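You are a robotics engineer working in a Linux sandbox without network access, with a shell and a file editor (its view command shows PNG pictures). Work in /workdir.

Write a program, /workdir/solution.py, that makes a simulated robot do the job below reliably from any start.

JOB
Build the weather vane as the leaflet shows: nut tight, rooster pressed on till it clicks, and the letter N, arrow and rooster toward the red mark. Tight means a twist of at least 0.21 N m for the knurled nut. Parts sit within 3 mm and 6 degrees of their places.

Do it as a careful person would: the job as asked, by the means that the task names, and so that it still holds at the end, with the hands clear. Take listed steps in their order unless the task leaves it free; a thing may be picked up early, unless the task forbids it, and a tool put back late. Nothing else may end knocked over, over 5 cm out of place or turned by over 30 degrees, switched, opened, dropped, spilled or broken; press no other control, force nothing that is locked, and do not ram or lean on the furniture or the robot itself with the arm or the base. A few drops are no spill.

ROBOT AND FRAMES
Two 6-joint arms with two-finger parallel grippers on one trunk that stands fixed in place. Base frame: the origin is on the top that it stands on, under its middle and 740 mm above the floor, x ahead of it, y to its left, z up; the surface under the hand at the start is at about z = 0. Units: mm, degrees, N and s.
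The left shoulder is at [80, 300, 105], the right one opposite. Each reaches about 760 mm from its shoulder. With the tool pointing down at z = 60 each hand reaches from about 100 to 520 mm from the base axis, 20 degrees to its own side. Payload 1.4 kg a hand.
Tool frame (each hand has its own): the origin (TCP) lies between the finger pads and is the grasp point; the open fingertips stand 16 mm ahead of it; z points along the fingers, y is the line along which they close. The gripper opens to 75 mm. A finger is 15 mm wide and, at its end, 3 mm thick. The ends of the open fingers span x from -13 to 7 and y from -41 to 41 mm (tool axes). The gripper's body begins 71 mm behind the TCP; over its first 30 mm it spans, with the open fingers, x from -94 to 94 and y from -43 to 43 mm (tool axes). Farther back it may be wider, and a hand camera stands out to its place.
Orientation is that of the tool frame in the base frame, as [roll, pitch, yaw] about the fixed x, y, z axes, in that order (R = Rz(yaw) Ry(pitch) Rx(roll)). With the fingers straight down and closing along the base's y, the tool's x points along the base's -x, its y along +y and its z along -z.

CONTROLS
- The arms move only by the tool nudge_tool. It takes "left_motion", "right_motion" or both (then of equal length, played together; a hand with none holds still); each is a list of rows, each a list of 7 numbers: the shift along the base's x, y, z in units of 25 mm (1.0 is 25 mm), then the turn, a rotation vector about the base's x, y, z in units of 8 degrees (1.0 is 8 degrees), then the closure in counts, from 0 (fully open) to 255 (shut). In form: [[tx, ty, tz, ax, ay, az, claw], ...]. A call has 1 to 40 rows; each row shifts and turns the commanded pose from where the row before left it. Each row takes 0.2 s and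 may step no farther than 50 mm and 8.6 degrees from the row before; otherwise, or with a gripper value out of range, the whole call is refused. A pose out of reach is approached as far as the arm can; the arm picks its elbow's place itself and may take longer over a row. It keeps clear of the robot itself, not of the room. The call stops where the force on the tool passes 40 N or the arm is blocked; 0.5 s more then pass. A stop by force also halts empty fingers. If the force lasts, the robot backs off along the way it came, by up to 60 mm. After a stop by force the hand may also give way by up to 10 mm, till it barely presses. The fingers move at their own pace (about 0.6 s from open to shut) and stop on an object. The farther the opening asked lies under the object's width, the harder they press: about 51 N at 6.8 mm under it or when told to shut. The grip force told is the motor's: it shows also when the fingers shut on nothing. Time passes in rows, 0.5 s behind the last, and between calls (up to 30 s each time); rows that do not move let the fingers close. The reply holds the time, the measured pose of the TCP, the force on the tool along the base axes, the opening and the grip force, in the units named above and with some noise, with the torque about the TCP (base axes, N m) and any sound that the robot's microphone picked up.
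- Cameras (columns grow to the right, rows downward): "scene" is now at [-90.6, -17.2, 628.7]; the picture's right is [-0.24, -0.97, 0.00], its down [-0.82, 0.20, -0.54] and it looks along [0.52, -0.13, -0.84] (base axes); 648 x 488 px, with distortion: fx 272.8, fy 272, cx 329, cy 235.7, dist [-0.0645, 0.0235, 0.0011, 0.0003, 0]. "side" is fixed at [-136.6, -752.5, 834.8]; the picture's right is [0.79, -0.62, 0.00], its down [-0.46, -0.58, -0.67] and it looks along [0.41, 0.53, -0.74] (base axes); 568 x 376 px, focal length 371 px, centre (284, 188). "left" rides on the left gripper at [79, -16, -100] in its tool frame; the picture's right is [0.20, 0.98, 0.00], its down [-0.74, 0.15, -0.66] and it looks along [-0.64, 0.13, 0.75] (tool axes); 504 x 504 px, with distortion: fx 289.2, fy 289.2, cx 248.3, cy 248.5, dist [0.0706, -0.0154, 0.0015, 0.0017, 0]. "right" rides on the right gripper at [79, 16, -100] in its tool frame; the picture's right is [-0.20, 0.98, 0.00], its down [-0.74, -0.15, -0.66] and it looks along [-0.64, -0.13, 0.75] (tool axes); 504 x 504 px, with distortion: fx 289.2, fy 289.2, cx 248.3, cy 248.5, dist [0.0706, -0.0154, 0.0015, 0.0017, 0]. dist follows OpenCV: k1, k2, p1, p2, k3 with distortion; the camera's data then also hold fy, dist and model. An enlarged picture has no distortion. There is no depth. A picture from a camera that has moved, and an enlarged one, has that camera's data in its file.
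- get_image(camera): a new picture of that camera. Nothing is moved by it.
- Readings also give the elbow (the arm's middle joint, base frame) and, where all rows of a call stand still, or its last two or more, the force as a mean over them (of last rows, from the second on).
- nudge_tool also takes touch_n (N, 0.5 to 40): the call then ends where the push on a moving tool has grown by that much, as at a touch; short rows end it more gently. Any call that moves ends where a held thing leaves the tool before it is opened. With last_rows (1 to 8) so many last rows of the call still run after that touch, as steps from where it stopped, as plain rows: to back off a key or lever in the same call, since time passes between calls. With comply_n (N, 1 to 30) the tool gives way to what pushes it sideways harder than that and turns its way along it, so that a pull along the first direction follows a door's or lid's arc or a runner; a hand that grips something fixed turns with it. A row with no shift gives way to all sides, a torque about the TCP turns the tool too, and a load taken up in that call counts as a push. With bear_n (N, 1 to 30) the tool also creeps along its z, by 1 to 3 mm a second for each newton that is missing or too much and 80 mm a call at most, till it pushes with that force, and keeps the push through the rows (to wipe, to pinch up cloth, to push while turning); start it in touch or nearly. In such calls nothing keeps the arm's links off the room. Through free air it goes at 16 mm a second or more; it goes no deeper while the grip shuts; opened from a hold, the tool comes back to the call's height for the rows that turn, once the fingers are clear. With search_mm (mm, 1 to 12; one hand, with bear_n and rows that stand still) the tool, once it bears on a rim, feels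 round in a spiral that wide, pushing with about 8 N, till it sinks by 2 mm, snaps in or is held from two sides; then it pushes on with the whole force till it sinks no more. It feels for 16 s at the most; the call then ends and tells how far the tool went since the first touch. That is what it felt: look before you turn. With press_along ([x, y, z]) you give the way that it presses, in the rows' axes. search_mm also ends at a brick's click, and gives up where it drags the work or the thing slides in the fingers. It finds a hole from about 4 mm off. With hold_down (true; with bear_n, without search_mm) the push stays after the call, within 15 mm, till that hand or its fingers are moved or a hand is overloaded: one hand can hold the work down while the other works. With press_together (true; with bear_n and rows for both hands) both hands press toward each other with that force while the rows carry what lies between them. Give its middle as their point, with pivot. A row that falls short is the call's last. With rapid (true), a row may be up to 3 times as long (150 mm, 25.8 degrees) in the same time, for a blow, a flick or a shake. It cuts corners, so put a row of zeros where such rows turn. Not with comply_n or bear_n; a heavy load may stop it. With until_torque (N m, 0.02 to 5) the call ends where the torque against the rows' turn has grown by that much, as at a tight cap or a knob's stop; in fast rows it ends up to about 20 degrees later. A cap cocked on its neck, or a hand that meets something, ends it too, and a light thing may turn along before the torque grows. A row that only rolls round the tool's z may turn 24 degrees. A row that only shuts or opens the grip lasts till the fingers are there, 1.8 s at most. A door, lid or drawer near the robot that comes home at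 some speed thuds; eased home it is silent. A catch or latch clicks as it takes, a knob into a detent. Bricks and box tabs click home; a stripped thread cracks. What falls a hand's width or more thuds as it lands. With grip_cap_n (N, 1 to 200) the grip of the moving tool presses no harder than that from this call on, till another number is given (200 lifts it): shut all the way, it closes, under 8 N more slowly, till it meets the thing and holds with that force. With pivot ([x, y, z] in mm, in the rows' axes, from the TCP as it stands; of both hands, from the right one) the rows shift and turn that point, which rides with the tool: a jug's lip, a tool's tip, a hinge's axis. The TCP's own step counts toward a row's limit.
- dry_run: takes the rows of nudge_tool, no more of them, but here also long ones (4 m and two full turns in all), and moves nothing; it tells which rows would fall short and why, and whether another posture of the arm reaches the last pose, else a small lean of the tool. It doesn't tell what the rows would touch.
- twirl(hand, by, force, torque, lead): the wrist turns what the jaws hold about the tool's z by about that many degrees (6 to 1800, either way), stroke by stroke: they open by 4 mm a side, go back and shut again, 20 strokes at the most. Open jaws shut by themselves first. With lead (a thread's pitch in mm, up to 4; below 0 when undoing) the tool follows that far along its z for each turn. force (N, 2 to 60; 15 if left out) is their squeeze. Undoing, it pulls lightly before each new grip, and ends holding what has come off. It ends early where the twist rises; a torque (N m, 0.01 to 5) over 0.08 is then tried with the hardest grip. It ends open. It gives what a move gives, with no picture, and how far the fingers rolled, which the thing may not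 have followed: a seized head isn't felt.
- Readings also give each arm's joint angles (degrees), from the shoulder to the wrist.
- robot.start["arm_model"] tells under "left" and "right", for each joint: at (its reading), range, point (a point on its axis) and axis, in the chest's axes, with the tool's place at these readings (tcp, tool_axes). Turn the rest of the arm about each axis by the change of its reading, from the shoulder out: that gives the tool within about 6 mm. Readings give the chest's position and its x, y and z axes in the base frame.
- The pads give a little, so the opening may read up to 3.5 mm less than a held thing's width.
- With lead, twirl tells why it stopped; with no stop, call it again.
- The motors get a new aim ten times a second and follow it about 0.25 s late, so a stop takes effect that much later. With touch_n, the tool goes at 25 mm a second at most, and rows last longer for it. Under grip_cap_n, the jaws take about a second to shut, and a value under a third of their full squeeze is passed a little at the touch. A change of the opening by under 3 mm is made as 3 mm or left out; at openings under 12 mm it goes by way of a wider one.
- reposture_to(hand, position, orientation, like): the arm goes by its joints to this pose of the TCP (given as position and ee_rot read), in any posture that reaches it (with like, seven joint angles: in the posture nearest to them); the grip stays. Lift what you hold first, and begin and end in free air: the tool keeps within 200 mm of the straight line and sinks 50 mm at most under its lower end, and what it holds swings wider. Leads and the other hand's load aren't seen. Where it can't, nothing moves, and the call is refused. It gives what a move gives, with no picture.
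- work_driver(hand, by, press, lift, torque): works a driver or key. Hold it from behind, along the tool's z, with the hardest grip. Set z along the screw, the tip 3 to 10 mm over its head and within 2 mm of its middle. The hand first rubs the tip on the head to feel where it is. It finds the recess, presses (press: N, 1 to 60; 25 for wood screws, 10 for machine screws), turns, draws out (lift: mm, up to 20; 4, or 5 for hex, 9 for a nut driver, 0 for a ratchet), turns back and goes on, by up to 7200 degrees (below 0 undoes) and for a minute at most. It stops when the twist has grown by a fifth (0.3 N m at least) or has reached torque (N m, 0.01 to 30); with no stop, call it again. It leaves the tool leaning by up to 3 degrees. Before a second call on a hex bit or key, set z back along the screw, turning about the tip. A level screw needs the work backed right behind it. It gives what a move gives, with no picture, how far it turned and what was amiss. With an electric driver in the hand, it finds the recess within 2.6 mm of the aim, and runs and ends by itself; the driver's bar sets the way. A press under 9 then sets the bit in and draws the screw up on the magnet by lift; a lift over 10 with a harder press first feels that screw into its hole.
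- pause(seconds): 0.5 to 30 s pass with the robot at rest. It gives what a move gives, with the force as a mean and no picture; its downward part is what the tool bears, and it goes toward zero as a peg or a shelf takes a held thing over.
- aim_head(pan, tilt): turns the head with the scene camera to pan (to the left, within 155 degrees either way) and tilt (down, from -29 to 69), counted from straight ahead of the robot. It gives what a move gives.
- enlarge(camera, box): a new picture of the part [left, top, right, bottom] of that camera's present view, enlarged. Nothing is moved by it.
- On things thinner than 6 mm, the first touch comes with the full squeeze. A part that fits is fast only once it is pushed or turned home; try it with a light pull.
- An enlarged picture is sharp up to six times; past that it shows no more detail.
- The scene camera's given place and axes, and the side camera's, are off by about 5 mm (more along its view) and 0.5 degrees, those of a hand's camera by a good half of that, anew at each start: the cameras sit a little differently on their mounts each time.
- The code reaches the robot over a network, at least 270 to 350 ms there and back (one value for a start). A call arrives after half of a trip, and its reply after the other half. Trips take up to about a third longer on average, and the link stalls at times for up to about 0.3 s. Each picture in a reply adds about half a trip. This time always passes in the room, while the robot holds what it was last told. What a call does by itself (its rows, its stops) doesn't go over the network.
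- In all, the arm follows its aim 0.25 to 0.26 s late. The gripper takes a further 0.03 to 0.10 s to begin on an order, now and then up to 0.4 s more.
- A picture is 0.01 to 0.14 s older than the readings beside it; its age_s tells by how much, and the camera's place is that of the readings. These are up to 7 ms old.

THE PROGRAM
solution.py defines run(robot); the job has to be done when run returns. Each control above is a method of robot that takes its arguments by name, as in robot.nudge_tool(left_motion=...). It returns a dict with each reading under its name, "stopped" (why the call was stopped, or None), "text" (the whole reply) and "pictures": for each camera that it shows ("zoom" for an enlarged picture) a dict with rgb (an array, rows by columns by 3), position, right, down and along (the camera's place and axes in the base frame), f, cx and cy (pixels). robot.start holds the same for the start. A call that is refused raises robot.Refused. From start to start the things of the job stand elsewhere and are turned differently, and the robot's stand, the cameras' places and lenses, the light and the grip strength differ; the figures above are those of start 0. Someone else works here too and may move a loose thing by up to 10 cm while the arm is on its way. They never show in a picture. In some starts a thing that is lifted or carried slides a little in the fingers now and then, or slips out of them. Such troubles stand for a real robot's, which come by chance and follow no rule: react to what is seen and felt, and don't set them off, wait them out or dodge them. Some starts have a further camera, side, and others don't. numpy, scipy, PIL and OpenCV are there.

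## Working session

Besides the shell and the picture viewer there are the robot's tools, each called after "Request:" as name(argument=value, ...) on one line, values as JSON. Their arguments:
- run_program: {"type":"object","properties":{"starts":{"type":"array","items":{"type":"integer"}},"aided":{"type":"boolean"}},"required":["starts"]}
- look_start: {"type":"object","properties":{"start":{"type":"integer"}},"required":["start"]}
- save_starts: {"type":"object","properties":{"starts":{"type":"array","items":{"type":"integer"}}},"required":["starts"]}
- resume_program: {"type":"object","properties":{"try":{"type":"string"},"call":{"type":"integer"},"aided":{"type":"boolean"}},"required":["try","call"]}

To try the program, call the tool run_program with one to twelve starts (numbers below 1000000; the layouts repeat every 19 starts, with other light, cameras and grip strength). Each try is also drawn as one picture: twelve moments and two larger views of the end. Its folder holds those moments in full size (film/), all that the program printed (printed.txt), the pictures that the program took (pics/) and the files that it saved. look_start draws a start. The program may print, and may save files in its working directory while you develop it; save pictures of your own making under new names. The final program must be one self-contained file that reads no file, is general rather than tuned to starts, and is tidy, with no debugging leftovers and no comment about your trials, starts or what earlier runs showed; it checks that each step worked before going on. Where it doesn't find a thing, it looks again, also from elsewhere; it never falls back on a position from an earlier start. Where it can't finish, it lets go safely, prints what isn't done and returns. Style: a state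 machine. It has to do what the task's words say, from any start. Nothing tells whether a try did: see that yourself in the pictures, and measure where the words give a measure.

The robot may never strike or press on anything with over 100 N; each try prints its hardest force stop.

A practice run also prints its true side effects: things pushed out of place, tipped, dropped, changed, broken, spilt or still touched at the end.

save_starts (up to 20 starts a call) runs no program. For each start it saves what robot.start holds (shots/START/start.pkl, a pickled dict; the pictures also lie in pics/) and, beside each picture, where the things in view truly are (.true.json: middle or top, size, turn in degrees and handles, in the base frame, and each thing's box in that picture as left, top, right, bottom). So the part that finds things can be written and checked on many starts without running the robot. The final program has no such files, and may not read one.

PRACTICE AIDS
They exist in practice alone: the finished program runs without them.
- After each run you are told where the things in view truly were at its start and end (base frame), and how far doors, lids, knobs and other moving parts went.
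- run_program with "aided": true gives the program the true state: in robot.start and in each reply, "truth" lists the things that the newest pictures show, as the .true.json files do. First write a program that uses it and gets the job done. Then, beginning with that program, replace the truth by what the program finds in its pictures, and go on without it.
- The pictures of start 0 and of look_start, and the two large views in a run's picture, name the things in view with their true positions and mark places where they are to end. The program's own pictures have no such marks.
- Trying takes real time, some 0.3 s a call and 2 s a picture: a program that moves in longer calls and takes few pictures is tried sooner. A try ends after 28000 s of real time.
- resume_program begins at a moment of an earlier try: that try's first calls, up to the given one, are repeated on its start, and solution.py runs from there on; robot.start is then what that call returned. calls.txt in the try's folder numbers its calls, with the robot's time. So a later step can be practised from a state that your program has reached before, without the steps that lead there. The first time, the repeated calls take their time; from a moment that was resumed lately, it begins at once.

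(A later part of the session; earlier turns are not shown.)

```bash
cd /workdir && ls -la . src dev && wc -l src/*.py
```

```text
.:
total 48
drwxr-xr-x  9 agent agent 4096 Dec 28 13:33 .
drwxr-xr-x 22 root  root  4096 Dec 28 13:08 ..
drwxr-xr-x  3 agent agent 4096 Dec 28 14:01 dev
-rw-r--r--  1 agent agent  781 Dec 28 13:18 mont.py
drwxr-xr-x  2 agent agent 4096 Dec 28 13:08 pics
drwxr-xr-x  8 agent agent 4096 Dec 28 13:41 runs
drwxr-xr-x 21 agent agent 4096 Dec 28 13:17 shots
-rw-r--r--  1 agent agent 1860 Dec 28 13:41 solution.py
drwxr-xr-x  2 agent agent 4096 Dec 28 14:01 src
drwxr-xr-x  3 agent agent 4096 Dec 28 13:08 start0
drwxr-xr-x  2 agent agent 4096 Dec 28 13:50 v

dev:
total 108
drwxr-xr-x 3 agent agent 4096 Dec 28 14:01 .
drwxr-xr-x 9 agent agent 4096 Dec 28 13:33 ..
drwxr-xr-x 2 agent agent 4096 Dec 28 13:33 __pycache__
-rw-r--r-- 1 agent agent  425 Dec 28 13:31 bp.py
-rw-r--r-- 1 agent agent 1080 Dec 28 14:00 c1.py
-rw-r--r-- 1 agent agent 1684 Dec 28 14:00 c2.py
-rw-r--r-- 1 agent agent  887 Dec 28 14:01 c3.py
-rw-r--r-- 1 agent agent 1742 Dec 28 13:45 cal15.py
-rw-r--r-- 1 agent agent 5007 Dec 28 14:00 devrob.py
-rw-r--r-- 1 agent agent 3428 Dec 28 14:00 dv.py
-rw-r--r-- 1 agent agent  660 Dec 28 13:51 f1.py
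-rw-r--r-- 1 agent agent 1763 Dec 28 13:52 f2.py
-rw-r--r-- 1 agent agent  384 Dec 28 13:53 f3.py
-rw-r--r-- 1 agent agent 2121 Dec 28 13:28 kin.py
-rw-r--r-- 1 agent agent  182 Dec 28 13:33 lib.py
-rw-r--r-- 1 agent agent 3310 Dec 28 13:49 m1.py
-rw-r--r-- 1 agent agent 3214 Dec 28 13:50 m2.py
-rw-r--r-- 1 agent agent 1776 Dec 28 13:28 mv.py
-rw-r--r-- 1 agent agent 3675 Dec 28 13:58 oldfit.py
-rw-r--r-- 1 agent agent  847 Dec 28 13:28 t1.py
-rw-r--r-- 1 agent agent 2388 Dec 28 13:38 t2.py
-rw-r--r-- 1 agent agent 1600 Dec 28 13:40 t3.py
-rw-r--r-- 1 agent agent  425 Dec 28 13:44 t4.py
-rw-r--r-- 1 agent agent  763 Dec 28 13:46 t5.py
-rw-r--r-- 1 agent agent 2034 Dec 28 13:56 t6.py
-rw-r--r-- 1 agent agent 1334 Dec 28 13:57 t7.py

src:
total 76
drwxr-xr-x 2 agent agent  4096 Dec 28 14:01 .
drwxr-xr-x 9 agent agent  4096 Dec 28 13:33 ..
-rw-r--r-- 1 agent agent   294 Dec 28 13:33 s00_head.py
-rw-r--r-- 1 agent agent  4655 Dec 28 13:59 s10_geom.py
-rw-r--r-- 1 agent agent 11112 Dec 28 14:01 s20_shape.py
-rw-r--r-- 1 agent agent  6662 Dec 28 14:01 s25_parts.py
-rw-r--r-- 1 agent agent 11592 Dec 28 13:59 s30_vision.py
-rw-r--r-- 1 agent agent  7176 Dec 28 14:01 s32_detect.py
-rw-r--r-- 1 agent agent  7183 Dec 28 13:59 s35_belief.py
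-rw-r--r-- 1 agent agent  5669 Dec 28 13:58 s40_plan.py
   16 src/s00_head.py
  154 src/s10_geom.py
  214 src/s20_shape.py
  124 src/s25_parts.py
  200 src/s30_vision.py
  114 src/s32_detect.py
  162 src/s35_belief.py
  110 src/s40_plan.py
 1094 total
```

```bash
cd /workdir && cat src/s00_head.py src/s10_geom.py src/s20_shape.py
```

```text
"""Builds the weather vane of the leaflet with two arms."""
import itertools

import cv2
import numpy as np
from scipy.spatial.transform import Rotation

DEG = np.pi / 180
UP = np.array([0.0, 0.0, 1.0])
HANDS = ("right", "left")


class Trouble(Exception):
    """A step did not work out."""


# ---------------------------------------------------------------- poses

def _turn(angle, i, j):
    """Rotation matrices that turn axis i toward axis j; angle (degrees) may be an array."""
    angle = np.asarray(angle, float) * DEG
    m = np.zeros(angle.shape + (3, 3))
    m[..., 3 - i - j, 3 - i - j] = 1
    m[..., i, i] = m[..., j, j] = np.cos(angle)
    m[..., j, i] = np.sin(angle)
    m[..., i, j] = -m[..., j, i]
    return m


def rx(angle):
    return _turn(angle, 1, 2)


def ry(angle):
    return _turn(angle, 2, 0)


def rz(angle):
    return _turn(angle, 0, 1)


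def pose(rot=np.eye(3), at=(0, 0, 0)):
    m = np.eye(4)
    m[:3, :3], m[:3, 3] = rot, at
    return m


def shift(x=0.0, y=0.0, z=0.0):
    return pose(at=(x, y, z))


def inverse(m):
    return pose(m[:3, :3].T, -m[:3, :3].T @ m[:3, 3])


def carry(m, points):
    return np.asarray(points, float) @ m[:3, :3].T + m[:3, 3]


def to_rotvec(rot):
    return Rotation.from_matrix(rot).as_rotvec() / DEG


def from_rotvec(vector):
    return cv2.Rodrigues(np.asarray(vector, float) * DEG)[0]


def twist(six):
    """The pose made of a shift (mm) and a rotation vector (degrees)."""
    return pose(from_rotvec(six[3:]), six[:3])


def moved(m, six):
    """Pose m shifted along, and turned on the spot about, the outer frame's axes."""
    return pose(from_rotvec(six[3:]) @ m[:3, :3], m[:3, 3] + six[:3])


def difference(a, b):
    """The six numbers for which moved(b, six) is a."""
    return np.r_[a[:3, 3] - b[:3, 3], to_rotvec(a[:3, :3] @ b[:3, :3].T)]


def norm(v):
    return np.linalg.norm(v, axis=-1)


def unit(v):
    v = np.asarray(v, float)
    return v / np.maximum(norm(v), 1e-9)[..., None]


def dot(a, b):
    return (a * b).sum(-1)


def wrap(angle, period=360):
    return (angle + period / 2) % period - period / 2


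def heading(m):
    return np.arctan2(m[1, 0], m[0, 0]) / DEG


def lean(m):
    return np.arccos(np.clip(m[2, 2], -1, 1)) / DEG


# ---------------------------------------------------------------- arm kinematics

FINGERS_DOWN = np.diag([-1.0, 1.0, -1.0])
SIDE = {"right": 1, "left": -1}
SHOULDER = {hand: np.array([60.0, -300.0 * side, 105.0]) for hand, side in SIDE.items()}
UPPER_ARM = np.array([0.0, 0.0, 264.0])
FOREARM = np.array([-60.0, 0.0, 245.0])
WRIST = np.array([0.0, 0.0, -73.9])
HAND = np.array([44.0, 0.0, 166.3])
LIMITS = {hand: np.array([sorted((-148 * side, 173 * side)), (-88, 118), (2, 175), (-88, 88), (-88, 88), (-118, 118)], float)
          for hand, side in SIDE.items()}


def tool_pose(at, yaw=0.0, tilt=0.0):
    """Fingers down, closing level; a positive tilt swings the fingertips toward yaw and lowers the camera."""
    return pose(rz(yaw) @ ry(-tilt) @ FINGERS_DOWN, at)


def links(hand, q):
    """Origin and axes of upper arm, forearm, wrist and tool; q may hold many sets of joint angles."""
    q = np.asarray(q, float)
    base = rz(q[..., 0])
    upper = base @ ry(q[..., 1])
    fore = upper @ ry(q[..., 2])
    wrist = fore @ ry(q[..., 3] - 180)
    tool = wrist @ rx(q[..., 4]) @ rz(q[..., 5]) @ FINGERS_DOWN
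    shoulder = SHOULDER[hand] + 20 * base[..., 0]
    elbow = shoulder + upper @ UPPER_ARM
    joint = elbow + fore @ FOREARM
    return (shoulder, upper), (elbow, fore), (joint, wrist), (joint + wrist @ WRIST + tool @ HAND, tool)


def forward(hand, q):
    at, rot = links(hand, q)[3]
    return pose(rot, at)


def backward(hand, m, stretch=False):
    """Joint angles that put the tool at pose m; where the arm is too short, None or (with stretch) the nearest."""
    joint = m[:3, 3] - m[:3, :3] @ HAND - SHOULDER[hand]
    swing = np.arctan2(joint[1], joint[0]) / DEG
    rot = rz(-swing) @ m[:3, :3] @ FINGERS_DOWN
    pitch = np.arctan2(rot[0, 2], rot[2, 2]) / DEG
    reach = np.array([np.hypot(*joint[:2]) - 20, 0, joint[2]]) - ry(pitch) @ WRIST
    a, b = norm(UPPER_ARM), norm(FOREARM)
    cosine = (reach @ reach - a * a - b * b) / (2 * a * b)
    if abs(cosine) > 1 and not stretch:
        return None
    cosine = np.clip(cosine, -1, 1)
    bend = np.arccos(cosine)
    shoulder = (np.arctan2(reach[0], reach[2]) - np.arctan2(b * np.sin(bend), a + b * cosine)) / DEG
    elbow = (bend - np.arctan2(FOREARM[0], FOREARM[2])) / DEG
    return np.array([swing, shoulder, elbow, pitch + 180 - shoulder - elbow,
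                     np.arcsin(np.clip(-rot[1, 2], -1, 1)) / DEG, np.arctan2(rot[1, 0], rot[1, 1]) / DEG])


def joint_room(hand, q):
    """Degrees left to the nearest joint limit; the elbow also keeps away from full stretch."""
    if q is None:
        return -90.0
    return min((q - LIMITS[hand][:, 0]).min(), (LIMITS[hand][:, 1] - q).min(), q[2] - 28)


# ---------------------------------------------------------------- shapes

BLACK, COPPER, BRASS, STEEL, WOOD, RED, GREEN, TABLE = range(8)
UPRIGHT = pose(rx(90))  # an outline drawn in x and y stands up in x and z


def rectangle(length, width, x=0.0, y=0.0):
    return np.array([(-1, -1), (1, -1), (1, 1), (-1, 1)]) * (length / 2, width / 2) + (x, y)


def triangulate(outline):
    """Ear clipping of an anticlockwise outline, as index triples."""
    def area(a, b, c):
        return (b[0] - a[0]) * (c[1] - a[1]) - (b[1] - a[1]) * (c[0] - a[0])

    left, found = list(range(len(outline))), []
    while len(left) > 2:
        for k in range(len(left)):
            ear = left[k - 2], left[k - 1], left[k]
            a, b, c = outline[list(ear)]
            if area(a, b, c) > 0 and not any(min(area(a, b, p), area(b, c, p), area(c, a, p)) > 0
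                                             for p in outline[[i for i in left if i not in ear]]):
                break
        found.append(ear)
        left.remove(ear[1])
    return found


class Solid:
    """An obstacle: a box, or (with two sizes) a cylinder, about the origin of a frame."""

    def __init__(self, frame, *size):
        self.frame, self.half = frame, np.array(size, float) / 2

    def at(self, frame):
        return Solid(frame @ self.frame, *(2 * self.half))

    def distance(self, points):
        local = (points - self.frame[:3, 3]) @ self.frame[:3, :3]
        if len(self.half) == 2:
            local = np.stack([norm(local[..., :2]), local[..., 2]], -1)
        beyond = np.abs(local) - self.half
        return norm(np.maximum(beyond, 0)) + np.minimum(beyond.max(-1), 0)


def block(length, width, low, high, x=0.0, y=0.0):
    return Solid(shift(x, y, (low + high) / 2), length, width, high - low)


def post(diameter, low, high, x=0.0, y=0.0):
    return Solid(shift(x, y, (low + high) / 2), diameter, high - low)


class Shape:
    """A thing's edges, to be matched in pictures, its faces, which hide edges, and solids that enclose it."""

    def __init__(self, step=1.5, round=False):
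        self.step, self.round = step, round
        self.sharp = np.zeros((0, 13))   # point, tangent, both faces' normals, colour
        self.smooth = np.zeros((0, 10))  # point on an axis, axis, radius, normal (radial, axial), colour
        self.faces = np.zeros((0, 3, 3))
        self.sphere = None
        self.solids = []

    def _sharp(self, frame, colour, points, *directions):
        rot = frame[:3, :3].T
        columns = [carry(frame, points)] + [np.broadcast_to(d, points.shape) @ rot for d in directions]
        self.sharp = np.vstack([self.sharp, np.c_[np.hstack(columns), np.full(len(points), colour)]])

    def _fractions(self, length):
        count = max(1, int(round(length / self.step)))
        return ((np.arange(count) + 0.5) / count)[:, None]

    def edge(self, a, b, one, other, colour, frame=np.eye(4)):
        a, b = np.asarray(a, float), np.asarray(b, float)
        self._sharp(frame, colour, a + (b - a) * self._fractions(norm(b - a)), unit(b - a), one, other)
        return self

    def mark(self, outline, z, colour, frame=np.eye(4)):
        """An outline on a face: paint, or the rim of a hole."""
        for a, b in zip(outline, np.roll(outline, -1, 0)):
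            self.edge((*a, z), (*b, z), UP, UP, colour, frame)
        return self

    def loft(self, sections, colour, frame=np.eye(4)):
        """A body through level sections, each an (outline, z), listed from below; the outlines run anticlockwise."""
        rings = np.array([np.c_[outline, np.full(len(outline), z)] for outline, z in sections], float)
        ahead = np.roll(rings, -1, 1)
        walls = unit(np.cross(ahead[1:] - rings[:-1], rings[1:] - ahead[:-1]))
        ends = np.tile(UP, (1, rings.shape[1], 1))
        normals = np.concatenate([-ends, walls, ends])
        for k, n in np.ndindex(rings.shape[:2]):
            if normals[k, n] @ normals[k + 1, n] < 0.85:
                self.edge(rings[k, n], ahead[k, n], normals[k, n], normals[k + 1, n], colour, frame)
            if k and normals[k, n] @ normals[k, n - 1] < 0.85:
                self.edge(rings[k - 1, n], rings[k, n], normals[k, n], normals[k, n - 1], colour, frame)
        low, high = rings.min((0, 1)), rings.max((0, 1))
        self.solids.append(Solid(frame @ shift(*(low + high) / 2), *(high - low)))
        ears = np.array(triangulate(rings[0, :, :2]))
        faces = [np.stack(corners, 2).reshape(-1, 3, 3) for corners in
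                 ((rings[:-1], ahead[:-1], ahead[1:]), (rings[:-1], ahead[1:], rings[1:]))]
        self.faces = np.vstack([self.faces, carry(frame, np.vstack(faces + [rings[-1][ears], rings[0][ears[:, ::-1]]]))])
        return self

    def prism(self, outline, low, high, colour, frame=np.eye(4)):
        outline = np.asarray(outline, float)
        if cv2.contourArea(outline.astype(np.float32), True) < 0:
            outline = outline[::-1]
        return self.loft([(outline, low), (outline, high)], colour, frame)

    def box(self, length, width, low, high, colour, x=0.0, y=0.0, frame=np.eye(4)):
        return self.prism(rectangle(length, width, x, y), low, high, colour, frame)

    def ring(self, radius, z, colour, frame=np.eye(4), one=(0, 1), other=(0, 1)):
        """A circular edge between two faces with the given (radial, axial) normals."""
        out = rz(360 * self._fractions(2 * np.pi * radius)[:, 0])[..., 0]
        self._sharp(frame, colour, out * radius + z * UP, np.cross(UP, out),
                    out * one[0] + UP * one[1], out * other[0] + UP * other[1])
        return self

    def lathe(self, profile, colour, frame=np.eye(4), hides=True):
        """A turned body; profile lists (radius, z) from below."""
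        profile = np.array([(0, profile[0][1]), *profile, (0, profile[-1][1])], float)
        normals = unit(np.diff(profile, axis=0)[:, ::-1] * (1, -1))
        for k in range(1, len(profile) - 1):
            if normals[k - 1] @ normals[k] < 0.85 and profile[k, 0] > 1:
                self.ring(*profile[k], colour, frame, normals[k - 1], normals[k])
        for a, b, normal in zip(profile, profile[1:], normals):
            if normal[0] > 0.05:
                r, z = (a + (b - a) * self._fractions(norm(b - a))).T
                rest = np.tile([*normal, colour], (len(r), 1))
                rows = np.c_[carry(frame, z[:, None] * UP), np.tile(frame[:3, 2], (len(r), 1)), r, rest]
                self.smooth = np.vstack([self.smooth, rows])
        return self._turned_faces(profile, frame) if hides else self

    def _turned_faces(self, profile, frame):
        self.solids.append(post(2 * profile[:, 0].max(), profile[0, 1], profile[-1, 1]).at(frame))
        spokes = rz(np.linspace(0, 360, 13))[..., 0]
        grid = spokes * profile[:, None, :1] + UP * profile[:, None, 1:]
        a, b, c, d = grid[:-1, :-1], grid[:-1, 1:], grid[1:, 1:], grid[1:, :-1]
        faces = np.vstack([np.stack(corners, 2).reshape(-1, 3, 3) for corners in ((a, b, c), (a, c, d))])
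        self.faces = np.vstack([self.faces, carry(frame, faces)])
        return self

    def ball(self, radius, height, colour):
        """A sphere with flat top and bottom."""
        self.sphere = radius, height / 2, colour
        angles = np.linspace(-1, 1, 6) * np.arcsin(height / 2 / radius)
        normals = np.c_[np.cos(angles), np.sin(angles)]
        profile = normals * radius + (0, height / 2)
        self.ring(*profile[0], colour, one=normals[0], other=(0, -1)).ring(*profile[-1], colour, one=normals[-1])
        return self._turned_faces(np.vstack([(0, 0), profile, (0, height)]), np.eye(4))

    def add(self, other, frame):
        self._sharp(frame, other.sharp[:, 12], *(other.sharp[:, k:k + 3] for k in (0, 3, 6, 9)))
        smooth = np.c_[carry(frame, other.smooth[:, :3]), other.smooth[:, 3:6] @ frame[:3, :3].T, other.smooth[:, 6:]]
        self.smooth = np.vstack([self.smooth, smooth])
        self.faces = np.vstack([self.faces, carry(frame, other.faces)])
        self.solids += [solid.at(frame) for solid in other.solids]
        return self

    def hull(self, spacing=6):
        """Sparse points that span the shape."""
        points = self.sharp[:, :3]
        if self.sphere:
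            points = np.vstack([points, self.faces.reshape(-1, 3)])
        points = np.vstack([points, self.smooth[:, :3]])
        return points[np.unique(np.round(points / spacing), axis=0, return_index=True)[1]]

    def outline_from(self, eye):
        """Edge points that face the eye, the normals of their planes of sight, colours, and which lie on the outline."""
        point, tangent, one, other = (self.sharp[:, k:k + 3] for k in (0, 3, 6, 9))
        sight = unit(eye - point)
        facing = np.c_[dot(one, sight), dot(other, sight)]
        keep = (facing.max(1) > 0.03) & ((facing.min(1) > 0.03) | (facing.min(1) < 0))
        normal = unit(np.cross(tangent, sight))
        normal *= np.where(dot(normal, one + other) < 0, -1, 1)[:, None]
        found = [(point[keep], normal[keep], self.sharp[keep, 12], facing.min(1)[keep] < 0)]
        centre, axis = self.smooth[:, :3], self.smooth[:, 3:6]
        radius, radial, axial, colour = self.smooth[:, 6:].T
        height = dot(eye - centre, axis)
        across = eye - centre - height[:, None] * axis
        cosine = (radial * radius - axial * height) / (radial * norm(across) + 1e-9)
        keep = np.abs(cosine) < 1
        for sign in (1, -1):
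            sine = sign * np.sqrt(np.maximum(1 - cosine ** 2, 0))
            out = unit(across) * cosine[:, None] + np.cross(axis, unit(across)) * sine[:, None]
            found.append(((centre + out * radius[:, None])[keep], (out * radial[:, None] + axis * axial[:, None])[keep],
                          colour[keep], np.ones(keep.sum(), bool)))
        if self.sphere:
            radius, middle, colour = self.sphere
            sight, cosine = unit(eye - middle * UP), min(radius / norm(eye - middle * UP), 1)
            circle = rz(360 * self._fractions(2 * np.pi * radius)[:, 0])[..., 0][:, :2] @ np.linalg.svd(sight[None])[2][1:]
            normal = sight * cosine + circle * np.sqrt(1 - cosine ** 2)
            normal = normal[np.abs(normal[:, 2]) * radius < middle]
            found.append((normal * radius + middle * UP, normal, np.full(len(normal), colour), np.ones(len(normal), bool)))
        return [np.concatenate(column) for column in zip(*found)]


def hidden(eye, points, faces, slack=0.8):
    """Which points lie behind a face as seen from the eye."""
    result = np.zeros(len(points), bool)
    if not len(points) or not len(faces):
        return result
    rays, corners = points - eye, faces - eye
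    normals = np.cross(corners[:, 1] - corners[:, 0], corners[:, 2] - corners[:, 0])
    offsets = dot(normals, corners[:, 0])
    corners, normals, offsets = (a[offsets < -1e-6] for a in (corners, normals, offsets))
    inside = rays @ normals.T * (1 - slack / norm(rays))[:, None] < offsets
    for k in range(3):
        inside &= rays @ np.cross(corners[:, k - 1], corners[:, k]).T <= 0
    return inside.any(1)
```

```bash
cd /workdir && cat src/s25_parts.py
```

```text
# ---------------------------------------------------------------- the kit, the room and the hand

def outline(text):
    return np.array(text.split(), float).reshape(-1, 2)


LETTER_OUTLINES = {
    "S": outline("""-14.5 13.7 -14.5 10.3 -7 4.7 8.4 4.5 15.2 11.8 11.8 22.7 -5.8 29.1 -7 32.9 -3.1 36.5 4.1 36.5 10.5 32.4
        13.6 33.6 14.2 36.9 6.6 42.4 -6 42.5 -13.6 35.4 -10.3 24.1 6.7 18.2 8.4 13.7 4.8 10 -4.1 10.1 -11.1 15.1"""),
    "N": outline("-15 5.7 -12 4.3 -9 5.7 -9 30.3 9.6 5.5 12 4.3 15 5.7 15 40.9 12 42.3 9 40.9 9 16.3 -9.6 41.1 -12 42.3 -15 40.9"),
    "W": outline("""-11.8 4.7 -6.2 4.7 0 21.7 6.2 4.7 11.8 4.7 20.2 40.6 17.5 42.6 14.2 41.9 8.4 17.4 2.8 32.4 -2.8 32.4
        -8.4 17.4 -14.2 41.9 -17.5 42.6 -20.2 40.6"""),
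    "E": outline("""-13.2 7.6 -11.7 6.1 13.4 6.1 14.8 9.1 13.4 12.1 -7.2 12.1 -7.2 21.6 9.2 21.6 10.5 24.6 9.2 27.6 -7.2 27.6
        -7.2 37.1 13.4 37.1 14.8 40.1 13.4 43.1 -11.7 43.1 -13.2 41.6""")}
ROOSTER_OUTLINE = outline("""-5.5 23.2 10.1 23 25.2 32.9 31.3 47.7 30.6 50.7 33.3 68.8 33.6 79.2 42.6 80.8 33 86 29.5 90.2
    21.1 89.2 10.3 56.5 -10 54.2 -19.9 77.9 -33.9 94.2 -49.4 91.6 -59.4 78 -57.4 74.2 -53.3 73.6 -44.9 84.3 -37.8 85.6
    -33.5 80.1 -35.6 77.7 -40.4 80.5 -42.9 80.5 -55.1 68.8 -58.6 54.9 -55.5 52 -51.1 52.7 -46.8 66.2 -41.8 71 -36.2 67.3
    -36.2 64.3 -39.7 65.3 -41.9 64.3 -50.3 52.7 -50.4 39.6 -46.6 37.9 -42.7 39.6 -42.6 50.1 -38.7 55.5 -33.5 54.1
    -23.6 40.9 -19.9 32.4""")
ROOSTER_COMB = outline("18.9 86.7 15.6 96.5 22 91.6 23.6 100.1 27.9 90.8 33.7 97.5 32.7 86.3")
ROOSTER_LEG = outline("-5.5 23.2 -7 15.8 -5.1 4.5 -1.2 4.5 -3 16.1 -1.4 23.2")
RED_MARK = outline("41 20.2 41 -20.2 81.8 0")
SHEET = pose(rx(62))
SLOTS = {"mast": shift(80, 45, 43), "rooster": shift(-50, 45, 26), "S": shift(-90, -45, 26), "N": shift(-30, -45, 26),
         "W": shift(30, -45, 26), "E": shift(90, -45, 26)}


def square(side):
    return rectangle(side, side)


def tenon(shape, length, width, depth, colour):
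    return shape.loft([(rectangle(length - 2, width - 2), -depth), (rectangle(length, width), 1.5 - depth),
                       (rectangle(length, width), 0)], colour)


def base_shape():
    shape = Shape(2).box(169.4, 129.5, 0, 14, WOOD).box(69.6, 69.6, 14, 19, BLACK).box(25.6, 25.6, 19, 55, BLACK)
    for x, y in square(2):
        shape.lathe([(4.2, 14), (4.2, 15.4)], STEEL, shift(72.5 * x, 52.3 * y), False)
        shape.lathe([(4.5, 19), (4.5, 20.2)], STEEL, shift(26.2 * x, 26.2 * y), False)
    return shape.mark(square(13), 55, BLACK).mark(RED_MARK, 14, RED)


def holder_shape():
    shape = Shape(3).box(249.4, 149.6, 0, 10, WOOD)
    for name, slot in SLOTS.items():
        length, width = {"mast": (31, 31), "rooster": (34, 24)}.get(name, (30.5, 23.5))
        shape.box(length, width, 10, slot[2, 3] - 1, WOOD, *slot[:2, 3])
    return shape


def mast_shape():
    shape = tenon(Shape(1.5), 12, 12, 32, STEEL).lathe([(14, 0), (14, 5.8)], STEEL)
    shape.loft([(square(12), 5.8), (square(12), 126), (square(9), 129)], STEEL)
    return shape.lathe([(4.1, 129), (4.1, 147)], STEEL).lathe([(3.2, 147), (3.2, 173.5), (1.5, 176)], STEEL)


def cross_shape():
    shape = Shape(1.5).box(24.8, 24.8, 0, 24, BLACK).mark(square(13.3), 24, BLACK)
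    for turn in (pose(rz(angle)) for angle in range(0, 360, 90)):
        shape.box(64, 7.7, 0.3, 7.6, BLACK, 44.4, frame=turn).box(17.6, 13.6, 0, 18, BLACK, 85.2, frame=turn)
        shape.mark(rectangle(12.2, 7.8, 85.2), 18, BLACK, turn)
    return shape


def letter_shape(name):
    shape = tenon(Shape(1), 10, 6, 13, BRASS).box(29.8, 6.6, 0, 4.9, BRASS)
    return shape.prism(LETTER_OUTLINES[name], -2.95, 2.95, BRASS, UPRIGHT)


def arrow_shape():
    shape = Shape(1.5).lathe([(10.85, 0), (10.85, 31.8)], BLACK).box(21.8, 13.6, 31.8, 46, BLACK)
    shape.mark(rectangle(16.5, 8.3), 46, BLACK).box(81, 6.2, 21.1, 27.5, BLACK, 51.4).box(54, 6.2, 21.1, 27.5, BLACK, -37.9)
    shape.prism(outline("92 7.8 135.5 24.3 92 40.8"), -2, 2, BLACK, UPRIGHT)
    tail = outline("-64.8 27.5 -77.8 43 -122 43 -106 24.3 -122 5.6 -77.8 5.6 -64.8 21.1")
    return shape.prism(tail, -2, 2, BLACK, UPRIGHT)


def rooster_shape():
    shape = tenon(Shape(1.5), 14, 6, 12, COPPER).box(25.8, 7.8, 0, 4.6, COPPER)
    shape.prism(ROOSTER_OUTLINE, -3, 3, COPPER, UPRIGHT).prism(ROOSTER_COMB, -2.5, 2.5, RED, UPRIGHT)
    for x in (0, 10):
        shape.prism(ROOSTER_LEG + (x, 0), -2.4, 2.4, COPPER, UPRIGHT)
    return shape


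def finger_shape(gap):
    """The blades of both fingers, in the tool frame."""
    shape = Shape(1.5)
    for side in (1, -1):
        sections = []
        for z, near, far, back, thick in ((-46, 10.9, -47.5, 4, 26), (-20.2, 8.1, -31.7, 10, 5.7), (15, 4.7, -6.4, 5.9, 2.5)):
            corners = np.array([(far, 0), (near, 0), (back, thick), (far + 1, thick)]) + (0, gap / 2)
            sections.append(((corners * (1, side))[::side], z))
        shape.loft(sections, BLACK)
    shape.sharp = shape.sharp[shape.sharp[:, 2] > -35]
    return shape


def hand_faces(hand, gap):
    """A slightly generous hull of the hand and its camera, which hides things from other cameras."""
    shape = Shape(100).box(108, 92, -105, -66, BLACK, -42).box(72, 72, -215, -105, BLACK, -44)
    shape.box(34, 34, -118, -84, BLACK, 79, 16 * SIDE[hand]).box(80, 22, -140, -112, BLACK, 28, 8 * SIDE[hand])
    for side in (1, -1):
        shape.loft([(rectangle(108, 28, -42, side * (gap / 2 + 13)), -66), (rectangle(62, 27, -19, side * (gap / 2 + 13)), -45),
                    (rectangle(43, 7, -12, side * (gap / 2 + 3)), -19), (rectangle(15, 4, -1, side * (gap / 2 + 1.6)), 16)], BLACK)
    return shape.faces


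ARM_FACES = (Shape(100).box(95, 95, -60, 310, BLACK).faces, Shape(100).box(95, 85, -45, 280, BLACK, -48).faces,
             Shape(100).box(125, 75, -110, 20, BLACK, 30).faces)
SHAPES = {
    "base": base_shape(), "holder": holder_shape(), "mast": mast_shape(), "cross": cross_shape(),
    "sleeve": Shape(1, True).lathe([(14, 0), (14, 25)], BLACK).ring(9.3, 25, BLACK),
    "large ball": Shape(1, True).ball(28, 50.2, COPPER).ring(9.25, 50.2, COPPER),
    "small ball": Shape(1, True).ball(20, 31.8, COPPER).ring(9.15, 31.8, COPPER),
    "nut": Shape(1, True).lathe([(15.35, 0), (15.35, 14)], BRASS).ring(4.2, 14, BRASS),
    "arrow": arrow_shape(), "rooster": rooster_shape(), **{name: letter_shape(name) for name in LETTER_OUTLINES},
    "can": Shape(50).box(250, 160, 0, 205, GREEN, 20).box(270, 40, 0, 305, GREEN, 20).box(220, 50, 20, 305, GREEN, -205),
    "leaflet": Shape(50).box(430, 305, -20, 5, WOOD, 0, 148, SHEET),
    "stand": Shape(2).box(70, 60, 0, 10, WOOD).lathe([(3, 10), (3, 32)], STEEL)}
```

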